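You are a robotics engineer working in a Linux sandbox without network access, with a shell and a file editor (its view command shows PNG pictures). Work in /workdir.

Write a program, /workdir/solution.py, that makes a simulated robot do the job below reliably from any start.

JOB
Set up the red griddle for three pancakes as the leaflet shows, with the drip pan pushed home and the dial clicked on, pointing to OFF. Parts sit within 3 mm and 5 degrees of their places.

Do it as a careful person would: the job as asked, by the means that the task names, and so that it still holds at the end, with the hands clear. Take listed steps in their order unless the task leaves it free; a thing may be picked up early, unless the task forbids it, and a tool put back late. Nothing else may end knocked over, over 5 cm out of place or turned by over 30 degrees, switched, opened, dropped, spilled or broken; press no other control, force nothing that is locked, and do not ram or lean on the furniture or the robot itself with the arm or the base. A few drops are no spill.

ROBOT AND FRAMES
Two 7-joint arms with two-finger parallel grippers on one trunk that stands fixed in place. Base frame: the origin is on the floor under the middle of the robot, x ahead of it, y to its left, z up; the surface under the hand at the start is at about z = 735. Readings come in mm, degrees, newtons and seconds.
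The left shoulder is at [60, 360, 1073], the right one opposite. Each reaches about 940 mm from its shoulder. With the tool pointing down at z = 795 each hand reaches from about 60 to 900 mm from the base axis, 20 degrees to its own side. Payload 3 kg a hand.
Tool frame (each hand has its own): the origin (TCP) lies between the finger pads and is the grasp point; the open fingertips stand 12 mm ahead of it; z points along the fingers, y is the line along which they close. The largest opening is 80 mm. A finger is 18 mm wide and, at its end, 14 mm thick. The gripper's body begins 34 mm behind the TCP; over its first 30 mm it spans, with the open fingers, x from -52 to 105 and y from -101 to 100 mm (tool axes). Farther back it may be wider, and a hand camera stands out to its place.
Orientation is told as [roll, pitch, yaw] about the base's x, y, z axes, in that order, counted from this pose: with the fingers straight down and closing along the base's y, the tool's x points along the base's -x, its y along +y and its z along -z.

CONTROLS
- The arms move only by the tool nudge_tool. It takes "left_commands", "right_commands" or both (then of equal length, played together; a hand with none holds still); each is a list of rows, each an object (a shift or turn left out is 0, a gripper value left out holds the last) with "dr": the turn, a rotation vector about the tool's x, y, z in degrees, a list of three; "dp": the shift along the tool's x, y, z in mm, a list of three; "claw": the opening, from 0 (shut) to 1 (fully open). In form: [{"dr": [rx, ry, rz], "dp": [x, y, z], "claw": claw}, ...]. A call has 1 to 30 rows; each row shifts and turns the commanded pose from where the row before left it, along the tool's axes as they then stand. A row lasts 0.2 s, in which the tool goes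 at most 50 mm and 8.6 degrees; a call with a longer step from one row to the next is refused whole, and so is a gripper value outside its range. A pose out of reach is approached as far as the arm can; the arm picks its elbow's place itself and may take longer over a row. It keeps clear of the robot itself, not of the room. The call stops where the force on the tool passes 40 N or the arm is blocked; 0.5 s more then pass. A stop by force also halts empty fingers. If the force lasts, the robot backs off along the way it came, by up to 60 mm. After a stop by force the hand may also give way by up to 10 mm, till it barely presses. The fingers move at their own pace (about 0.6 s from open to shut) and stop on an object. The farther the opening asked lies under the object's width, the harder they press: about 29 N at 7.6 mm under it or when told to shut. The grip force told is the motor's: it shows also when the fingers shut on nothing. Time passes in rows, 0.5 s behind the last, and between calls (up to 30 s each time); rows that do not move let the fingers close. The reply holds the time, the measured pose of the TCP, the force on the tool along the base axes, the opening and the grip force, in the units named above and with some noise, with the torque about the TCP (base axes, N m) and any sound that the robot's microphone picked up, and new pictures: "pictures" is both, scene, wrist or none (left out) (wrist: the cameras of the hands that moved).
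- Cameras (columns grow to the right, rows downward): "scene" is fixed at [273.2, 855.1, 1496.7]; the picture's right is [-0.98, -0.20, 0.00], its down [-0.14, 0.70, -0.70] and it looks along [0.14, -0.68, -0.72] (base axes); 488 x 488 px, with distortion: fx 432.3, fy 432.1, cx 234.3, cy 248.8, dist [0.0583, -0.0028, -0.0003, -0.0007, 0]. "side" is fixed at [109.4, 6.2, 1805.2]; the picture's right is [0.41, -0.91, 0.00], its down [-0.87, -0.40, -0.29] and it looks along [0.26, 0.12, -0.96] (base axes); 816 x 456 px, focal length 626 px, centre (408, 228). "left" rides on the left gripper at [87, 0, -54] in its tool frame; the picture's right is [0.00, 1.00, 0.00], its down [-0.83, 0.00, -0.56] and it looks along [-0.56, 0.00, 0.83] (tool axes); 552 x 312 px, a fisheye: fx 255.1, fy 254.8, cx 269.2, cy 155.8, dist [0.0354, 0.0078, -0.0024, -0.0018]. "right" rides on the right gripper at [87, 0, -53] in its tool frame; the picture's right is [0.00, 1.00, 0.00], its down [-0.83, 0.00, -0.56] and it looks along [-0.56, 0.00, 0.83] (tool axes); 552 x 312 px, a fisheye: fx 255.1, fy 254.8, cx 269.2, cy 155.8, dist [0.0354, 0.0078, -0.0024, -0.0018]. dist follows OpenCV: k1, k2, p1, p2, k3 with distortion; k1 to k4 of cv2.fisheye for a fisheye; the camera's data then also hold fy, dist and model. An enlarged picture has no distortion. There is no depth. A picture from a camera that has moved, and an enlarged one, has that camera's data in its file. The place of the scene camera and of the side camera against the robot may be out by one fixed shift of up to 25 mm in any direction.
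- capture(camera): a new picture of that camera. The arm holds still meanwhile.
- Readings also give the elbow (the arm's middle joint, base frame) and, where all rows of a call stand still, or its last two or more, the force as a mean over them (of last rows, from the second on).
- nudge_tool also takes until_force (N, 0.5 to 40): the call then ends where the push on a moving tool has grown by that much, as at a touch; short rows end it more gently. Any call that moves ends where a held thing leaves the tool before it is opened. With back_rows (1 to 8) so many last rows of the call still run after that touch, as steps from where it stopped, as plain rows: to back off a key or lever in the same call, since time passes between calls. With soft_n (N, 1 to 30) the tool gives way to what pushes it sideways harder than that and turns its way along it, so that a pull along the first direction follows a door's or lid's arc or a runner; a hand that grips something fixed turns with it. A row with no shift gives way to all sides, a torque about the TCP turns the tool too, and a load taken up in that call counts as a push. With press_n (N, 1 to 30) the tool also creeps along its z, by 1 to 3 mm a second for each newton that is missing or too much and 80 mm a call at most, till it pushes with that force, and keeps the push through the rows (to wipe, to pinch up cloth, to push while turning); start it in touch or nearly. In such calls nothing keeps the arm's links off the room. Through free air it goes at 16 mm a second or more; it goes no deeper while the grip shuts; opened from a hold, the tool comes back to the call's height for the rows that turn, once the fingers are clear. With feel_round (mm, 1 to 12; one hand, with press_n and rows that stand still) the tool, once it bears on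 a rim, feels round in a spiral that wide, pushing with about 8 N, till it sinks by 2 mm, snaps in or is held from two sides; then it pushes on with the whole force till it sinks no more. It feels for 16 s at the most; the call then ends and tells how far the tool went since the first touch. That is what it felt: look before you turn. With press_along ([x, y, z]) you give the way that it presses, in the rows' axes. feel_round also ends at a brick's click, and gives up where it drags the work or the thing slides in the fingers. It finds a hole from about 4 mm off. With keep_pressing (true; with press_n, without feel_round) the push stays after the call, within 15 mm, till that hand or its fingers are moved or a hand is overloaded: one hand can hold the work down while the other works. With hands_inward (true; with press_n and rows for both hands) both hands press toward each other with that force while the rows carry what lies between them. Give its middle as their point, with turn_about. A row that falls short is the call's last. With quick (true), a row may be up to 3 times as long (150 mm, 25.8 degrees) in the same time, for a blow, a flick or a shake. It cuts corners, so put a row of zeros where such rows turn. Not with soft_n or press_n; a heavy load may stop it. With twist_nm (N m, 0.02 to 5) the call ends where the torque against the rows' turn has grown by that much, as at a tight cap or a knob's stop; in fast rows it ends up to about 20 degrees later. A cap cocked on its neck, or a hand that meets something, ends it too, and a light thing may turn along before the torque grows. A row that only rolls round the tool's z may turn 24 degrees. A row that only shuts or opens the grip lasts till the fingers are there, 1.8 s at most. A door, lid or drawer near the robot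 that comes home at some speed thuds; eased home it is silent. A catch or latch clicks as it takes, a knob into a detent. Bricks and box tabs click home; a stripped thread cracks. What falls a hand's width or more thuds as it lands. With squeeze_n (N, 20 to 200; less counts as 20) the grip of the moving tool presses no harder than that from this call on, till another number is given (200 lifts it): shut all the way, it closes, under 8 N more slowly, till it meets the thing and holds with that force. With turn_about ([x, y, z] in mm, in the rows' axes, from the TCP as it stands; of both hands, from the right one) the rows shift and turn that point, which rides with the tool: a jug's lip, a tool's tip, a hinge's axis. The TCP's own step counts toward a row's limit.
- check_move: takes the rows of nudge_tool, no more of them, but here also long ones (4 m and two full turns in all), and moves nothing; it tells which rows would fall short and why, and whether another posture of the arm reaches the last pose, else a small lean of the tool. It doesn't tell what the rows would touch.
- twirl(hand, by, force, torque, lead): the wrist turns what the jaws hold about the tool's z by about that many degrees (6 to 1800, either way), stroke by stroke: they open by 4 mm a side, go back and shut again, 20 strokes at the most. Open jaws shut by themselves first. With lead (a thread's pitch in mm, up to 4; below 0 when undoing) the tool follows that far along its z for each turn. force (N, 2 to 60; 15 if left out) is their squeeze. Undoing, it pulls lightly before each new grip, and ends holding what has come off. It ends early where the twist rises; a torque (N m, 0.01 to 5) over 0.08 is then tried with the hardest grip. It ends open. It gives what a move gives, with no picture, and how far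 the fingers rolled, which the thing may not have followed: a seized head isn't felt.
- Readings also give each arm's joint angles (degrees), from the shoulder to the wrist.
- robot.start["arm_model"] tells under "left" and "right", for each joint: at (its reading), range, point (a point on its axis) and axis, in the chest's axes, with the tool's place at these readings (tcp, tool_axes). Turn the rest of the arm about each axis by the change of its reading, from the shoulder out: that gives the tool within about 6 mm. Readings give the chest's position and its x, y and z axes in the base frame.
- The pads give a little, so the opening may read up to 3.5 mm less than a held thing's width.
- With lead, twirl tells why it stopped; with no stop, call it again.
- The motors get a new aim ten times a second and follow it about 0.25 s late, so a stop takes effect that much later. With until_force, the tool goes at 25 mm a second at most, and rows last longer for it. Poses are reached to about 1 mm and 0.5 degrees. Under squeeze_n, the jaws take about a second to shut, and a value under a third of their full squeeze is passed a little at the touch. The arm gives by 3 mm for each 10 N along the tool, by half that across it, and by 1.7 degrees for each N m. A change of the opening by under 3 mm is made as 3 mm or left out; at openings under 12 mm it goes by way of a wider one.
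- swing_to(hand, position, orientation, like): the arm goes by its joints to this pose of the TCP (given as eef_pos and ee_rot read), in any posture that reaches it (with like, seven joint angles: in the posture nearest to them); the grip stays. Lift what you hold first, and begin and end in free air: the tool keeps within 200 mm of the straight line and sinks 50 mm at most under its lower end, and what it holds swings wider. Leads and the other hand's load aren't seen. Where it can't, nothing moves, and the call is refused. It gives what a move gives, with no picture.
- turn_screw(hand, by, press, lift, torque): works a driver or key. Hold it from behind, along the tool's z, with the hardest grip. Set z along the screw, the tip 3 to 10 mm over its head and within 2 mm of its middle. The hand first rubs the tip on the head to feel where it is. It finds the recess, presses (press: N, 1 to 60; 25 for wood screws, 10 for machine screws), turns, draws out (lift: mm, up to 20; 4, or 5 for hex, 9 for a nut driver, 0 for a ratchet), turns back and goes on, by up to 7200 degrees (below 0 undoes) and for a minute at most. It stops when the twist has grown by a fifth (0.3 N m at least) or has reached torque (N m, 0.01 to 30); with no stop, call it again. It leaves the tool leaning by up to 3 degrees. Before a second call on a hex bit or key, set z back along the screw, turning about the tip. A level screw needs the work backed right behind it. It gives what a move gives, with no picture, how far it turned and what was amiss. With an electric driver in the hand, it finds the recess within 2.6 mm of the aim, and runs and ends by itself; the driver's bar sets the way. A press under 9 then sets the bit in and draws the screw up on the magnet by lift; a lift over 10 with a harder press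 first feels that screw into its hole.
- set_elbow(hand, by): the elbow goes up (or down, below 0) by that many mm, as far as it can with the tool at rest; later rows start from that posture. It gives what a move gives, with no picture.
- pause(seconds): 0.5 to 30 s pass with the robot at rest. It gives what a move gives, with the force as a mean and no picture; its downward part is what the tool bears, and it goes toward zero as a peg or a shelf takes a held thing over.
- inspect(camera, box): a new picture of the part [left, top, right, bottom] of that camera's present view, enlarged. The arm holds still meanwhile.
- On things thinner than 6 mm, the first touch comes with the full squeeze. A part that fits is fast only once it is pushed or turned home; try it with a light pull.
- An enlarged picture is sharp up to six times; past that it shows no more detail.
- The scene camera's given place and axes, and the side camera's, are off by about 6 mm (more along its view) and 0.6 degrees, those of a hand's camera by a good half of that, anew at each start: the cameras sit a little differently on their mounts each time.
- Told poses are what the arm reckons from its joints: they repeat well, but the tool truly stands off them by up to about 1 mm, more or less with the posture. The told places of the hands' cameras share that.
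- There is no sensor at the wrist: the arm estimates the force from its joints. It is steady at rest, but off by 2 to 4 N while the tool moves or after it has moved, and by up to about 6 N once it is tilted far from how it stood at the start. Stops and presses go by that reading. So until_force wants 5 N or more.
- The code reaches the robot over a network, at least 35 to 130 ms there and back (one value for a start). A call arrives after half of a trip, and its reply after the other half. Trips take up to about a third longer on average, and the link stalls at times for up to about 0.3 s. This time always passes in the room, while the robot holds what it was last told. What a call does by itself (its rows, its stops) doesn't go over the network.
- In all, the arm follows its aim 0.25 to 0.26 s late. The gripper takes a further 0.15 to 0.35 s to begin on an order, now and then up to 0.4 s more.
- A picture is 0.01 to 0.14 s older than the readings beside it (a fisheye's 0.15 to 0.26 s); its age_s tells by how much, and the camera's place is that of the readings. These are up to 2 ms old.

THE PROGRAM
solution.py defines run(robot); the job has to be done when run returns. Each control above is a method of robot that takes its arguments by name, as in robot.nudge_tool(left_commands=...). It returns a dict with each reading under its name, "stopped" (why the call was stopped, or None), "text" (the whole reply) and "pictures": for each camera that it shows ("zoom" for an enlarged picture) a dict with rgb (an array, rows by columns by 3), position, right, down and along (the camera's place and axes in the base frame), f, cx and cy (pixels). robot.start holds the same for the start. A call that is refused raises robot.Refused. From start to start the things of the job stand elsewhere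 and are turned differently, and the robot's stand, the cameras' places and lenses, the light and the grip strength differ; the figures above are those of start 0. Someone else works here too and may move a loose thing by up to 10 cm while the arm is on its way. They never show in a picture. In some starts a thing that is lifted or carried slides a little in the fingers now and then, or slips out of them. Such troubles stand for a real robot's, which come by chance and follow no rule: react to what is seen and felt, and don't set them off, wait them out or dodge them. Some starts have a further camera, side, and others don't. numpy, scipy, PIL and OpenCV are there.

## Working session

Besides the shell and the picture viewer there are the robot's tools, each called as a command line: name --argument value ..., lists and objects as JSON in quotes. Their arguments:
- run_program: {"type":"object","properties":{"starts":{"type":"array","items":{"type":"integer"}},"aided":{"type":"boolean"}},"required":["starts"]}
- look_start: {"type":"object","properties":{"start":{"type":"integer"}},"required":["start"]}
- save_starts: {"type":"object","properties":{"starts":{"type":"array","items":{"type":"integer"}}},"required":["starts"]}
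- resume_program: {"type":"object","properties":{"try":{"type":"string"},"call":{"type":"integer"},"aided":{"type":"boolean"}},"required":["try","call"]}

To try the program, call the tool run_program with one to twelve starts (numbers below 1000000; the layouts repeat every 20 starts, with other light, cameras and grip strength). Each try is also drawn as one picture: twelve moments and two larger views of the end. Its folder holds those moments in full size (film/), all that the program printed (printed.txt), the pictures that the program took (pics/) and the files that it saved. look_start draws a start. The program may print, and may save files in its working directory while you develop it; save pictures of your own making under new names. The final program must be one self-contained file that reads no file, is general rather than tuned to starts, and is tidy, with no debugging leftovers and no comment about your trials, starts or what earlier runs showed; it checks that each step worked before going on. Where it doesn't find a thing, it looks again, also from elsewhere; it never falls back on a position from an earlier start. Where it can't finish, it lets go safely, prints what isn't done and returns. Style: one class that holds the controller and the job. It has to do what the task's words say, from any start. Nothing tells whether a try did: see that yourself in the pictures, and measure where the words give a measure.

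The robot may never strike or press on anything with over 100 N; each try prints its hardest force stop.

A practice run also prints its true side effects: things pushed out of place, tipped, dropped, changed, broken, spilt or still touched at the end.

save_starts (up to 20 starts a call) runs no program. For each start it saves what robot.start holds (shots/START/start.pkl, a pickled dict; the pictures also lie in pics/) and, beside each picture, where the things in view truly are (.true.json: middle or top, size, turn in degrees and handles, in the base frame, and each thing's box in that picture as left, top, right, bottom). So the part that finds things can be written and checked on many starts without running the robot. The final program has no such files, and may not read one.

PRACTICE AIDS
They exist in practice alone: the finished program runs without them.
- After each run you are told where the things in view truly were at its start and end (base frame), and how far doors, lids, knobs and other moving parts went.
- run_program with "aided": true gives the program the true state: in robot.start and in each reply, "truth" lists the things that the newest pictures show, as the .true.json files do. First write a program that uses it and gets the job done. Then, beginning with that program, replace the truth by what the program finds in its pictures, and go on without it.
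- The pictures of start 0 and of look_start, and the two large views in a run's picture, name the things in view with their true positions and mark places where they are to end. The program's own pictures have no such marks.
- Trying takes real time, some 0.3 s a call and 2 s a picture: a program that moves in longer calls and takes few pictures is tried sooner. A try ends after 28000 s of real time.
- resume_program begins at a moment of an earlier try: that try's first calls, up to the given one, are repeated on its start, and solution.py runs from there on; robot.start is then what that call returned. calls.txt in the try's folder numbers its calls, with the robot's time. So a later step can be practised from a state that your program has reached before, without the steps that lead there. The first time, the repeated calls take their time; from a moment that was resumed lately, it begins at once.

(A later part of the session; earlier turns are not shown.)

```bash
cd /workdir && ls && ls src dev && wc -l src/*.py solution.py && md5sum solution.py dev/final_b.py
```

```text
dev
log.txt
pics
runs
shots
solution.py
src
src_tail.py
src_v1
src_v2
src_v3
start0
dev:
an.sh
ba.py
base.py
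bias.py
build.py
chk.py
collect.py
core.py
det.py
dialyaw.py
endchk.py
ends.txt
err.py
fal.py
final_a.py
final_b.py
held.py
lay.py
meas.py
mont.py
ol.py
resume.txt
sub.py
t_exp.py
t_exp2.py
t_log.py
t_res.py
t_survey.py
t_tumble.py
t_x.py
vw.py
wrap.py

src:
00_head.py
10_shapes.py
20_arm.py
30_camera.py
40_find.py
45_survey.py
50_plan.py
60_handle.py
   291 src/00_head.py
   135 src/10_shapes.py
   146 src/20_arm.py
   249 src/30_camera.py
   176 src/40_find.py
   171 src/45_survey.py
   131 src/50_plan.py
   277 src/60_handle.py
  1580 solution.py
  3156 total
6f334fbcd8a477df5122d467de923727  solution.py
6f334fbcd8a477df5122d467de923727  dev/final_b.py
```

```bash
cd /workdir && cat src/10_shapes.py && cat src/45_survey.py
```

```text
# Places in the griddle's frame; the seats of the rings are in the plate's.
RECESS = shift(0, 31, 46.2)
SEATS = [shift(x, -5, 5) for x in (-86, 0, 86)]
SLOT = shift(-70, -65, 8.8)
SHAFT = shift(99.7, -58, 48.5)

SHAPES = {
    "griddle": shape(
        edges=[*(line((-113, y, 46.2), (113, y, 46.2), thin=1, step=8) for y in (2, 31, 60)),
               *(line((115 * s, 31 - 2 * s, 46.2), (115 * s, 31 - 27 * s, 46.2), thin=1, step=3) for s in (-1, 1)),
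               frame(132.2, 47.2, 46.2, 1, y=31, corner=2), frame(135.8, 50.8, 52, -1, y=31),
               frame(143.1, 57.6, 52, y=31, corner=10), line((-133, -88, 46), (133, -88, 46)),
               *(line((155 * s, -66, 46), (155 * s, 66, 46)) for s in (-1, 1)),
               circle(4.6, 46, x=33.5, y=-56, count=12), circle(9, 47.5, -1, x=99.7, y=-58, count=20)],
        cloud=[block((-155, -88, 0), (155, 88, 46), 9), frame(140, 54, 52, y=31, corner=0)[:, :3],
               carry(SHAFT, lathe((3, 0), (3, 12)))],
        boxes=[[(-154, -87, 0), (154, 87, 45.5)],
               [(-142, -26, 45), (142, -20, 51.6)], [(-142, 82, 45), (142, 88, 51.6)],
               [(-142, -20, 45), (-136, 82, 51.6)], [(136, -20, 45), (142, 82, 51.6)]],
        pivot=46, typical=0.9, yaw_step=4),
    "leaflet": shape(
        edges=[line((-200, 0, 4), (200, 0, 4), step=12),
               *(line((210 * s, 3, 9), (210 * s, 90, 159), step=12) for s in (-1, 1))],
        cloud=[line((-210, 0.58 * z, z + 4), (210, 0.58 * z, z + 4), step=12)[:, :3] for z in range(0, 265, 10)],
        pivot=4),
    "plate": shape(
        edges=[frame(135, 50, 5, 0, -1, step=7), frame(135, 50, 0, 0, 1, step=7),
               line((-125, 48.7, 29.7), (125, 48.7, 29.7), (0, -1, 0), facing=(0, -1, 0), step=8),
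               line((-125, 45, 5), (125, 45, 5), (0, 1, 0), facing=(0, -1, 0), step=8),
               *(circle(*ridge, *seat[:2, 3], count=28) for seat in SEATS
                 for ridge in ((34.6, 9, 1, 1), (34.6, 5, -1, 1), (33, 9, -1, -1), (31.8, 5, 1, -1)))],
        cloud=[block((-135, -50, 0), (135, 50, 5), 9), block((-131, 45, 5), (131, 49, 30))],
        boxes=[[(-134.5, -49.5, 0.3), (134.5, 49.5, 4.7)], [(-130, 45.5, 4), (130, 48.3, 29.3)]],
        dark=[(x, y, 5) for x in range(-120, 121, 40) for y in (-40, 0, 36)],
        tilts=[turn(x, y) for x in range(-24, 25, 12) for y in range(-14, 15, 7)],
        grips=[grip(shift(x, 47, 23) @ turn(z=yaw), 20, 4.5, cost=abs(x) / 30)
               for x in (0, -30, 30) for yaw in (0, 180)],
        turning=[way for yaw in (0, 180) for way in all_round(shift(0, 47, 20) @ turn(z=yaw), 20, 4.5)],
        pivot=5, yaw_step=4, keyed=True),
    "ring": shape(
        edges=[circle(29.9, 40, -1), circle(30.9, 40, 0, -1), circle(29.9, 0, 0, -1), circle(30.9, 0, 0, 1)],
        cloud=[lathe((31, 0), (31, 40))],
        tubes=[(30.4, 0.3, 39.6, False)], outlines=[(30.9, 2, 38, 0)],
        tilts=[turn(x) for x in (30, 60, 90)],
        grips=[*(grip(shift(0, 0, 38), 77, 61.5, slant, abs(slant) / 20) for slant in (0, -15, 15, -25)),
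               *(grip(shift(0, 30.4 * s, 40), 18, 2.5, slant, 1.5 + abs(slant) / 20)
                 for s in (-1, 1) for slant in (0, -20))],
        turning=all_round(shift(z=31), 77, 61.5),
        pivot=30, typical=0.66, reversible=True),
    "collar": shape(
        edges=[circle(28, 52, -1), circle(28.5, 52, 0, -1), circle(28, 0, 0, -1), circle(28.5, 0, 0, 1)],
        cloud=[lathe((28.5, 0), (28.5, 52))],
        tubes=[(28.25, 0.2, 51.7, False)], outlines=[(28.5, 2, 50, 0)],
        tilts=[turn(x) for x in (30, 60, 90)],
        grips=[grip(shift(0, 28.2 * s, 54), 18, 2.2, slant, abs(slant) / 15) for s in (-1, 1) for slant in (0, -15)],
        turning=all_round(shift(z=41), 74, 51, shut=49),
        pivot=40, typical=0.84, reversible=True),
    "cover": shape(
        edges=[circle(37.4, 0), circle(37.5, 3.5, 0, -1),
               circle(11, 88.4, -1, -1, count=40), circle(11, 78, -1, 1, count=40)],
        cloud=[lathe((39, 0), (39, 52), (34, 62), (22, 69), (11, 71), (11, 90), (0, 90))],
        tubes=[(10.5, 78.5, 88, True)], outlines=[(39, 4, 48, 0), (11, 79, 87, -1)],
        dark=circle(4, 90, count=4)[:, :3], mark=np.vstack([circle(11, 88.4, count=40), circle(11, 82, count=24)]),
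        tilts=[turn(x) for x in (30, 60, 90, 115)],
        grips=[grip(shift(z=85), 46, 21.5, slant, abs(slant) / 15) for slant in (0, -15)],
        turning=all_round(shift(z=84), 46, 21.5),
        pivot=84, typical=0.68),
    "pan": shape(
        edges=[*(line((29.4 * s, -18, 16), (29.4 * s, 41, 16), step=4) for s in (-1, 1)),
               line((-25, 45.4, 16), (25, 45.4, 16), step=4), line((-10, -25.2, 20), (10, -25.2, 20), step=3)],
        cloud=[block((-30, -22, 0), (30, 46, 16)), block((-35, -25, 0), (35, -22, 22)),
               block((-13, -46, 3), (13, -26, 19))],
        boxes=[[(-34.5, -24.8, 0.9), (34.5, -22.4, 21.6)], [(-12.4, -45.2, 3.4), (12.4, -24, 18.6)],
               [(-29, -22, 0.5), (29, 45, 15)]],
        blocks=[((-34.9, -25.2, 0.5), (34.9, -22, 22), 1), ((-12.8, -45.6, 2.4), (12.8, -23.6, 19.2), 1)],
        dark=[(x, y, z) for x in (-7, 7) for y in (-40, -32) for z in (3, 19)],
        tilts=[turn(x) for x in (-30, 30, -150, 150, 180)] + [turn(y=y) for y in (-30, 30, -90, 90, -150, 150)],
        grips=[grip(shift(0, y, 16.5) @ turn(z=90), 44, 26, slant, slant / 30)
               for y, slant in ((-38.5, 0), (-40.5, 10))],
        turning=[*(way for s in (-1, 1) for z in (7, 15)
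                   for way in all_round(shift(0, -37, z) @ turn(z=90 * s), 44, 26)),
                 *(way for s in (-1, 1) for way in all_round(shift(0, -38, 11) @ turn(x=90 * s), 36, 17))],
        pivot=16, typical=0.72, yaw_step=10, slack=(0.6, 0.6, 1, 0.4, 0.4, 0.4), keyed=True),
    "dial": shape(
        edges=[circle(16.2, 0, 0, 1, count=32), circle(16.2, 2.6, count=32), circle(13.4, 3.3, -1, 1, count=32),
               circle(13.4, 16.9, count=32), circle(12.2, 18.2, 0, 1, count=32),
               underside(circle(16.2, 0, count=32)), underside(circle(3.6, 0, -1, count=24))],
        cloud=[lathe((16, 0), (13, 18), (0, 18))],
        tubes=[(12.8, 0, 16.3, True), (15.6, 0.2, 2.3, True)], outlines=[(13.4, 4, 16, 0)],
        dark=[(0, y, 18.6) for y in (3, 6, 9)] + list(circle(2, 0, count=5)[:, :3]),
        tilts=[turn(x) for x in (40, 100, 140, 180)],
        grips=[grip(shift(z=17) @ turn(z=yaw), 46, 28, slant, abs((yaw + 45) % 90 - 45) / 12)
               for yaw in range(0, 360, 15) for slant in (0, 10)],
        turning=[way for z in (3, 13) for way in all_round(shift(z=z), 50, 29.5)],
        pivot=14, typical=0.66, keyed=True),
}
KIT = {"plate": 1, "ring": 3, "collar": 3, "cover": 3, "pan": 1, "dial": 1}

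# The leaflet's steps, each row of seats from its far end so that nothing is carried over what is already in place.
STEPS = ([("plate", RECESS)] + [("ring", RECESS @ seat) for seat in SEATS[::-1]]
         + [(kind, RECESS @ seat) for kind in ("collar", "cover") for seat in SEATS] + [("pan", SLOT), ("dial", SHAFT)])


def way_in(route, base=None, touch=6, past=1.5, mouth=0.0, feel=0, presses=(), askew=25, braced=False):
    """How a part goes into its place.

    route       offsets from the place; the part is measured at the first and goes by feel from the last
    base        the kind of part that it has to fit into
    touch, past the force that ends the push, and how far beyond the place that aims
    mouth, feel it has entered when it is nearer than mouth; if not, it may feel round by so many mm
    presses     the forces that are tried until it snaps home
    askew       it is gripped anew if it leans more than this in the fingers
    braced      the other hand has to hold the griddle
    """
    route = np.array(route, float)
    return SimpleNamespace(route=route, ahead=-route[-1] / length(route[-1]), base=base, touch=touch, past=past,
                           mouth=mouth, feel=feel, presses=presses, askew=askew, braced=braced)


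WAYS = {
    "plate": way_in([(0, -70, 45), (0, 0, 16)], touch=7, mouth=3.5, feel=5),
    "ring": way_in([(0, 0, 14)], "plate", mouth=2.5, feel=3),
    "collar": way_in([(0, 0, 48)], "ring", past=-0.5),
    "cover": way_in([(0, 0, 60)], past=1.0, mouth=2.5, feel=3),
    "pan": way_in([(0, -45, 70), (0, -80, 70), (0, -80, 0)], touch=30, past=3, mouth=66.8, askew=12, braced=True),
    "dial": way_in([(0, 0, 22)], past=0, mouth=9, feel=4, presses=(30, 36), askew=12),
}

# Where, in the griddle's frame, a part may be set down for a while: in front of it and on the two boards.
SPOTS = [(x, -165) for x in (0, 55, -55, 110, -110)] + [(x, y) for x in (-350, -270, 270, 350) for y in (-110, -20)]

# The fingertips of the free hand while it holds the griddle down, clear of the covers, the controls and the other hand.
BRACES = {"left": shift(-139, 54, 52) @ turn(y=-45) @ turn(z=135) @ DOWN,
          "right": shift(70, -74, 46) @ turn(z=-30) @ turn(y=38) @ turn(z=255) @ DOWN}


    # ------------------------------------------------------------------ looking round

    def glance(self, hand, pose, target=None, size=None):
        if not self.travel(hand, pose, OPENING) and self.swing(hand, pose):
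            self.travel(hand, pose, OPENING)
        return self.picture(hand, target, size)

    def look_at(self, hand, part, margin=0.0):
        return self.picture(hand, centre(part), 1.2 * SHAPES[part.kind].size + margin)

    def views_round(self, hand, target, distance, size, count):
        """Pictures of a point from easy poses that differ as much as they can."""
        self.use(hand)
        clouds = self.clouds()
        poses = [self.viewpoint(hand, target, distance, yaw, slant)
                 for yaw in range(-105, 106, 15) for slant in (10, 25, 40)]
        ease = np.array([-200 * self.strain(hand, pose) + 20 * self.clearance(hand, pose, clouds) for pose in poses])
        chosen = [poses[np.argmax(ease - [abs(heading(pose @ DOWN)) / 10 for pose in poses])]]
        while len(chosen) < count:
            apart = [min(angle_between(pose, earlier) for earlier in chosen) for pose in poses]
            chosen.append(poses[np.argmax(ease + np.minimum(apart, 70))])
        chosen.sort(key=lambda pose: self.wrist_yaw(hand, pose))
        return [self.glance(hand, pose, target, size) for pose in chosen]

    def sweep(self, hand, across, rows, yaw=0.0):
        """Pictures from above of a grid on the hand's side of the griddle."""
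        self.use(hand)
        spots = [(-SIDE[hand] * x, y) for index, x in enumerate(across) for y in rows[::(-1) ** index]]
        poses = [self.viewpoint(hand, carry(self.griddle.pose, (x, y, 46)), 350, yaw, 14 if y > 0 else 4)
                 for x, y in spots]
        return [self.glance(hand, pose) for pose in poses if self.strain(hand, pose) < 1.2]

    def find_griddle(self):
        """Looks over the table from one place after another till the griddle is seen."""
        for x, y in ((540, 150), (480, 400), (540, -100), (620, 250), (500, -350)):
            hand = "left" if y > 0 else "right"
            self.use(hand)
            pose = self.spot_griddle(self.glance(hand, self.viewpoint(hand, np.array([x, y, TABLE + 46]), 420, 0, 10)))
            if pose is not None:
                return pose
        raise RuntimeError("the griddle was not found")

    def tune(self, hand):
        """Finds how a hand's camera sits and where exactly the griddle stands."""
        for distance in (320, 360, 300):
            views = self.views_round(hand, carry(self.griddle.pose, 46 * UP), distance, 350, 4)
            pose = self.solve_mount(hand, views, self.griddle.pose)
            self.griddle.pose = self.find_griddle() if pose is None else pose
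            if pose is not None:
                return
        raise RuntimeError(f"the {hand} camera could not be tuned")

    def survey(self):
        """Finds the griddle, tunes both hand cameras on it, and finds what lies round it."""
        self.griddle = thing("griddle", self.find_griddle(), np.eye(4))
        self.things.append(self.griddle)
        views = []
        for hand in HANDS:
            self.tune(hand)
            views += self.sweep(hand, (140, 300, 460), (50, -110))
        self.spot_leaflet(views)
        self.detect(views, self.griddle.pose[:2, 3] - (320, 570), self.griddle.pose[:2, 3] + (220, 570))
        self.search_table()

    def search_table(self):
        """While parts are missing, looks over both halves of the table, each time from other places."""
        for hand in (self.working, other(self.working)):
            if any(map(self.missing, KIT)):
                across, middle = np.arange(0, 500, 160) + self.rng.uniform(0, 80), self.griddle.pose[:2, 3]
                views = self.sweep(hand, across, (90, -40, -170), self.rng.uniform(-30, 30))
                self.detect(views, middle - (340, 680), middle + (260, 680), fallen=True)
        self.vain_searches = self.vain_searches + 1 if any(map(self.missing, KIT)) else 0
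        if self.vain_searches > 3:
            raise RuntimeError("no " + " and no ".join(filter(self.missing, KIT)) + " was found")
        if self.vain_searches:
            self.ghosts = []

    def look_for(self, hand, part):
        """Looks from several sides round the spot where a part was thought to be, and then over the whole table."""
        spot, reach = np.append(centre(part)[:2], TABLE + 40), 130 + SHAPES[part.kind].size / 3
        views = self.views_round(hand, spot, max(330, 1.7 * reach), 2.4 * reach, 3)
        if not (part.pushed and self.confirm(part, views, 1.5)):
            self.things = self.besides(part)
            self.detect(views, spot[:2] - reach, spot[:2] + reach, fallen=True)
            if self.missing(part.kind):
                self.search_table()

    def confirm(self, part, views, doubt):
        """Corrects the pose of a part that rests near where it was thought to be; tells whether it is there."""
        if part.kind == "pan" and self.engaged(part, SLOT):
            return self.confirm_in_slot(part, views)
        for scale in (1, 2.5):
            pose, merit = self.recognise_resting(part.kind, part.pose, views, scale * doubt * np.repeat([1, 1.3], 3),
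                                                 self.besides(part), int(160 * scale))
            if merit > (0.8 if scale == 1 else SURE):
                part.pose = pose
                return True
        return False

    def confirm_in_slot(self, pan, views):
        """As confirm, for the pan in its slot, where little of it shows and it sags a little at the handle."""
        guess = self.griddle.pose @ shift(0, -max(self.offset(pan, SLOT)[1], 0), 0.4) @ SLOT @ turn(x=1.2)
        pose, merit = self.recognise("pan", guess, views, (2.5, 2.5, 0.2, 0.3, 0.3, 0.6), self.besides(pan))
        if merit > 0.45:
            pan.pose = pose
        return merit > 0.45

    def measure_held(self, hand, view):
        """Finds how the held part now sits in the fingers: as it was gripped, slid down, or, least likely, in any other
        way. Tells whether it was seen there. The dial's strip shows at too low an angle to trust a small twist."""
        part, found = self.held[hand], []
        guess, others = view.tool @ part.in_hand, self.besides(part)
        expected = 0.85 * len(self.edges(view, part.kind, guess, others))
        for drop, scale, cost in ((0, 1, 0), (4, 1, 0.1), (8, 1, 0.1), (12, 1, 0.1), (0, 3, 0.3), (0, 6, 0.3)):
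            doubt = scale * SHAPES[part.kind].slack
            pose, merit = self.recognise(part.kind, shift(z=-drop) @ guess, [view], doubt, others, 100 + 60 * scale)
            merit *= min(1, len(self.edges(view, part.kind, pose, others)) / max(expected, 1))
            if merit > SURE:
                found.append((merit - cost, pose))
            if merit - cost > 0.95:
                break
        if found:
            pose = max(found, key=itemgetter(0))[1]
            twist = heading(inverse(guess) @ pose)
            part.pose = pose @ turn(z=-twist) if part.kind == "dial" and abs(twist) < 2.5 else pose
            part.in_hand = inverse(view.tool) @ part.pose
        return bool(found)

    def measure_griddle(self, views):
        """Corrects the pose of the griddle, with all that is on it; tells whether it was seen."""
        others = self.besides(self.griddle)
        for scale in (1, 3):
            doubt = (2 * scale, 2 * scale, 0.8, 0.1, 0.1, 0.5 * scale)
            pose, merit = self.recognise("griddle", self.griddle.pose, views, doubt, others, 160 * scale)
            if merit > (0.8 if scale == 1 else SURE):
                self.set_griddle(pose)
                return True
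        return False

    def set_griddle(self, pose):
        pose = levelled(pose)
        pose[2, 3] = np.clip(pose[2, 3], TABLE - 2, TABLE + 2)
        for item in self.things:
            if item.place is not None:
                item.pose = pose @ item.place

    def play(self, kind, place, views):
        """How far the part of a kind that lies under a place has shifted in its seat, in the griddle's frame."""
        base = min((item for item in self.things if item.kind == kind and item.place is not None),
                   key=lambda item: length((item.place - place)[:3, 3]))
        pose, merit = self.recognise(kind, base.pose, views, (0.8, 0.8, 0.2, 0.1, 0.1, 0.1), self.besides(base))
        way = (inverse(self.griddle.pose) @ pose @ inverse(base.place) @ place - place)[:2, 3]
        return shift(*np.clip(way, -2.5, 2.5) * (merit > 0.5))

    def review(self):
        """Looks at the griddle from several sides, and counts as loose again what is no longer in its place on it."""
        for distance in (330, 370):
            views = self.views_round(self.working, carry(self.griddle.pose, (0, -15, 60)), distance, 380, 3)
            if self.measure_griddle(views):
                break
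            self.set_griddle(self.find_griddle())
        placed = [item for kind in KIT for item in self.things if item.kind == kind and item.place is not None]
        for index, part in enumerate(placed):
            above = np.reshape([item.pose[:3, 3] for item in placed[index + 1:]], (-1, 3))
            if gap(part.pose, SHAPES[part.kind].bounds, above) > 1:
                place, part.place = part.place, None
                if not self.confirm(part, views, 1.0):
                    self.look_for(self.working, part)
                elif self.is_at(part, place, 1.4):
                    part.pose, part.place = self.griddle.pose @ place, place
```

```bash
cd /workdir && cat src/60_handle.py
```

```text
    # ------------------------------------------------------------------ handling

    def holding(self, hand):
        """Whether nothing has left the fingers and, if told to shut, they are as far apart as the part is wide."""
        part, width = self.held[hand], self.width(hand)
        return not part.lost and (part.grip.shut > 0 or (width > 1.0 and abs(width - part.grip.width) < 5))

    def seen_held(self, hand):
        return self.holding(hand) and self.measure_held(hand, self.look_at(hand, self.held[hand]))

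    def carry_to(self, hand, *poses, **options):
        self.move(hand, *(pose @ inverse(self.held[hand].in_hand) for pose in poses), **options)

    def bear_down(self, hand, force, rows, **options):
        down = -UP @ self.tool(hand)[:3, :3]
        self.nudge(hand, [{} for _ in range(rows)], press_n=force, press_along=down.tolist(), **options)

    def approach(self, plan):
        """Looks at a part twice on the way down to it, or for it if it is gone; tells whether it lies as planned."""
        hand, part, way = plan.hand, plan.part, plan.grip
        part.pose = planned = part.pose @ plan.spin
        for back, margin, doubt in ((100, 40, 2.5), (0, 10, 1.5)):
            if not self.travel(hand, hover(part, way, 16) @ shift(z=-back), way.opening):
                if back and not self.stopped:
                    continue
                self.barred.append((hand, planned @ way.pose))
                return False
            if not self.confirm(part, [self.look_at(hand, part, margin)], doubt):
                self.ghosts.append(thing(part.kind, part.pose))
                self.look_for(hand, part)
                return False
            if length((part.pose - planned)[:3, 3]) > 14 or angle_between(part.pose, planned) > 12:
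                return False
        return self.awkwardness(hand, part.pose @ way.pose, way.opening, self.clouds(part)) < NEVER

    def seize(self, hand, part, way):
        """Goes down by feel and grips; tells whether the part is then in the fingers."""
        goal = part.pose @ way.pose
        self.move(hand, hover(part, way, 8), goal, step=5, until_force=8)
        self.held[hand], part.grip, part.in_hand, part.lost = part, way, inverse(self.tool(hand)) @ part.pose, False
        if self.miss(hand, goal)[0] < 4:
            self.set_opening(hand, way.shut)
            if self.holding(hand):
                return True
        self.barred.append((hand, goal))
        self.release(hand)
        return False

    def release(self, hand):
        """Opens the fingers and rises clear of the part."""
        part, self.held[hand] = self.held[hand], None
        self.set_opening(hand, part.grip.opening)
        self.move(hand, shift(z=55) @ self.tool(hand), step=20, rest=2)
        self.unbrace()

    def brace(self, hand):
        """Holds the griddle down with shut fingers, so that the pan can't push it away; tells whether it does."""
        tip = self.griddle.pose @ BRACES[hand] @ shift(z=-12)
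        if not self.bracing and not self.can_follow(hand, [raised(tip, TABLE + 250), tip]):
            self.swing(hand, tip)
        self.bracing = hand
        for _ in range(2):
            if not self.presses(hand) and self.travel(hand, shift(z=30) @ tip, 0):
                self.move(hand, tip, step=4, until_force=6)
                self.bear_down(hand, 26, 10, keep_pressing=True)
        return self.presses(hand)

    def presses(self, hand):
        return self.reading[hand + "_contact_force"][2] > 15

    def unbrace(self):
        if self.bracing:
            self.move(self.bracing, shift(z=30) @ self.tool(self.bracing), step=10)
            self.park(self.bracing)
            self.bracing = None

    def offset(self, part, place):
        """How far a part is from a place: across its way in, short along that, and in angle."""
        error = inverse(place) @ inverse(self.griddle.pose) @ part.pose
        way, ahead = place[:3, :3] @ error[:3, 3], WAYS[part.kind].ahead
        angle = length(rotvec(error)) if SHAPES[part.kind].keyed else lean(error)
        return length(np.cross(way, ahead)), -way @ ahead, angle

    def is_at(self, part, place, slack=1.0):
        across, short, angle = np.divide(self.offset(part, place), slack)
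        return across < 3.8 and -5 < short < 2.4 and angle < 4.4

    def is_home(self, part, place):
        return self.is_at(part, place) and (part.pushed or not WAYS[part.kind].presses)

    def engaged(self, part, place):
        """Whether a part has entered its place, so that it can only go on or straight back."""
        across, short, _ = self.offset(part, place)
        return across < 6 and -15 < short < WAYS[part.kind].mouth and lean(part.pose) < 8

    def line_up(self, hand, place):
        """Carries the held part to the start of its way in and measures it and its place.
        Returns the place as it was measured, or None if something is amiss."""
        part = self.held[hand]
        way, part.pushed = WAYS[part.kind], False
        if not self.travel(hand, self.route(part.kind, place)[0] @ inverse(part.in_hand)):
            if self.holding(hand):
                self.barred.append((hand, self.griddle.pose @ place @ inverse(part.in_hand)))
            return None
        close, wide = self.look_at(hand, part), self.picture(hand)
        if not (self.holding(hand) and self.measure_held(hand, close) and self.measure_griddle([wide])):
            return None
        goal = self.griddle.pose @ place @ inverse(part.in_hand)
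        cost = self.awkwardness(hand, goal, part.grip.opening, self.clouds(part))
        if cost >= NEVER or lean(part.grip.pose @ part.in_hand) > way.askew:
            return None
        return self.play(way.base, place, [close, wide]) @ place if way.base else place

    def push_in(self, hand, place):
        """Goes the last of the way by feel; tells whether the part got to its place."""
        part = self.held[hand]
        way, self.heard = WAYS[part.kind], ""
        aim = self.griddle.pose @ shift(*way.ahead * way.past) @ place
        self.carry_to(hand, aim, step=2.5, rest=2, until_force=way.touch)
        if way.feel and self.offset(part, place)[1] > way.mouth and self.holding(hand):
            self.bear_down(hand, 8, 2, feel_round=way.feel)
        part.pushed = self.click_on(hand, place) if way.presses else self.seen_held(hand) and self.is_at(part, place)
        return part.pushed

    def griddle_stays(self, hand):
        """Whether a new picture shows the griddle where it was; if it shows it elsewhere, that is noted."""
        before = self.griddle.pose
        stays = self.measure_griddle([self.picture(hand)]) and length((self.griddle.pose - before)[:3, 3]) < 4
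        if stays:
            self.set_griddle(before)
        return stays

    def slide_in(self, hand, place):
        """Pushes the held pan along its slot in strokes, the last against the end, as long as the griddle stays and is
        held down. Then takes the load off, or draws the pan back if it caught at the mouth. Tells whether it is in."""
        part, way, ahead = self.held[hand], WAYS["pan"], self.griddle.pose[:3, 1]
        short = self.offset(part, place)[1]
        for _ in range(7):
            last = short < 2
            self.move(hand, shift(*ahead * min(short + way.past, 50)) @ self.tool(hand), step=2.5, rest=2,
                      until_force=way.touch, soft_n=8)
            going = not self.stopped and self.presses(other(hand))
            going &= short < 30 or self.griddle_stays(other(hand))
            short = self.offset(part, place)[1]
            if last or not (going and self.holding(hand) and self.engaged(part, place)):
                break
        part.pushed = self.holding(hand) and self.engaged(part, place) and short < 50
        give = min(ahead @ self.reading[hand + "_contact_force"], 0) / 3 if part.pushed else min(short - 95, 0)
        self.move(hand, shift(*ahead * give) @ self.tool(hand), step=5, rest=2, until_force=way.touch)
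        return part.pushed and short < 2

    def click_on(self, hand, place):
        """Presses the held part home once it is seen to have entered its place and to be square, for it can't be
        turned afterwards. Tells whether it was heard to snap."""
        part, yaw = self.held[hand], heading(self.griddle.pose @ place)
        for _ in range(3):
            if "snap" in self.heard or not (self.seen_held(hand) and self.engaged(part, place)):
                break
            square = abs(wrap(heading(part.pose) - yaw)) < 2 and lean(part.pose) < 4
            self.carry_to(hand, shift(*part.pose[:3, 3]) @ turn(z=yaw), rest=2)
            for force in WAYS[part.kind].presses:
                if square and "snap" not in self.heard:
                    self.move(hand, shift(z=-18) @ self.tool(hand), step=2.5, until_force=force)
            if square:
                break
        return "snap" in self.heard

    def put(self, hand, place):
        """Brings the held part into its place, in up to three tries; tells whether it is there.
        One that resists a light pull is left where it is."""
        part, seat = self.held[hand], place
        way = WAYS[part.kind]
        for attempt in range(3):
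            entered = self.engaged(part, place)
            if not entered:
                seat = self.line_up(hand, place)
                if seat is None:
                    return False
                seat = shift(*self.rng.normal(0, 0.6 * attempt, 3) * (abs(way.ahead) < 0.5)) @ seat
            if way.braced and not self.brace(other(hand)):
                self.barred.append((hand, self.griddle.pose @ place @ inverse(part.in_hand)))
                return False
            if not entered:
                self.carry_to(hand, *self.route(part.kind, seat)[:-1], step=15, rest=2)
            if way.braced:
                return self.holding(hand) and self.slide_in(hand, seat)
            if self.holding(hand) and self.push_in(hand, seat):
                return True
            if self.holding(hand) and not part.pushed and (attempt or way.presses or not self.engaged(part, place)):
                self.carry_to(hand, self.route(part.kind, seat)[-2], step=3, until_force=9)
                part.pushed = bool(self.stopped) and self.engaged(part, place)
            if part.pushed or not self.holding(hand):
                break
        return False

    def put_aside(self, hand, origin, spot=None):
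        """Lowers the held part by feel at a spot or, without one or failing that, at the easiest that is free."""
        part = self.held[hand]
        for attempt in range(4):
            if attempt or spot is None:
                clouds = self.clouds(part)
                spots = [free @ spin for free in self.free_spots(part, origin) for spin in SHAPES[part.kind].spins]
                costs = [self.awkwardness(hand, at @ inverse(part.in_hand), part.grip.opening, clouds) for at in spots]
                spot = spots[np.argmin(costs)]
            if self.travel(hand, shift(z=25) @ spot @ inverse(part.in_hand)) or not self.holding(hand):
                break
            self.barred.append((hand, spot @ inverse(part.in_hand)))
        if self.holding(hand):
            part.pushed = False
            self.seen_held(hand)
            self.carry_to(hand, shift(z=16) @ spot, step=8, until_force=10)
            self.move(hand, shift(z=TABLE - 1 - surface(part)[:, 2].min()) @ self.tool(hand), step=3, until_force=6)

    def deliver(self, plan):
        """Takes the held part where it was planned to go, or else aside, lets go and sees where it is."""
        hand, part, origin = plan.hand, plan.part, plan.part.pose
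        placed = plan.place is not None and self.put(hand, plan.place)
        if self.holding(hand) and not placed and not (plan.place is not None and self.engaged(part, plan.place)):
            self.unbrace()
            self.put_aside(hand, origin, plan.spot)
        if not self.holding(hand):
            print(f"The {part.kind} slipped out of the fingers.")
        stands = self.holding(hand) and lean(part.pose) < 8
        self.release(hand)
        if part.pushed and WAYS[part.kind].braced:
            self.measure_griddle([self.picture(hand)])
        if not (stands and self.confirm(part, [self.look_at(hand, part, 10)], 1.0)):
            self.look_for(hand, part)
        if plan.place is not None and not placed:
            self.review()

    # ------------------------------------------------------------------ the job

    def steps_left(self):
        return [(kind, place) for kind, place in STEPS if not any(item.place is place for item in self.things)]

    def advance(self, kind, place):
        """Ticks a step off if a part is seen in its place; else has one go at it."""
        loose = [item for item in self.things if item.kind == kind and item.place is None]
        for part in loose:
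            if self.is_home(part, place):
                part.pose, part.place, self.barred = self.griddle.pose @ place, place, []
                return
            if part.pushed and WAYS[kind].presses and self.engaged(part, place):
                raise RuntimeError(f"the {kind} has snapped on askew")
        plan = min((self.plan(part, place) for part in loose), key=lambda plan: plan.cost, default=None)
        if plan is None or plan.cost >= NEVER:
            self.things = [item for item in self.things if item.kind != kind or item.place is not None or item.pushed]
            self.search_table()
        elif self.can_do(plan) and self.approach(plan) and not self.is_home(plan.part, place):
            if self.seize(plan.hand, plan.part, plan.grip):
                self.deliver(plan)

    def work(self):
        self.survey()
        tries = [0] * (len(STEPS) + 1)
        while steps := self.steps_left():
            tries[len(steps)] += 1
            if tries[len(steps)] > 18:
                raise RuntimeError(f"the {steps[0][0]} could not be put in its place")
            self.advance(*steps[0])
            if not self.steps_left():
                self.review()

    def run(self):
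        try:
            self.work()
            print("The griddle is set up.")
        except (RuntimeError, ValueError, self.robot.Refused) as trouble:
            print(f"Stopped: {trouble}. Not in place: {', '.join(kind for kind, _ in self.steps_left())}.")
        self.unbrace()
        for hand in HANDS:
            if self.held[hand]:
                self.put_aside(hand, self.griddle.pose @ shift(*SPOTS[0]))
                self.release(hand)
            self.park(hand)
```

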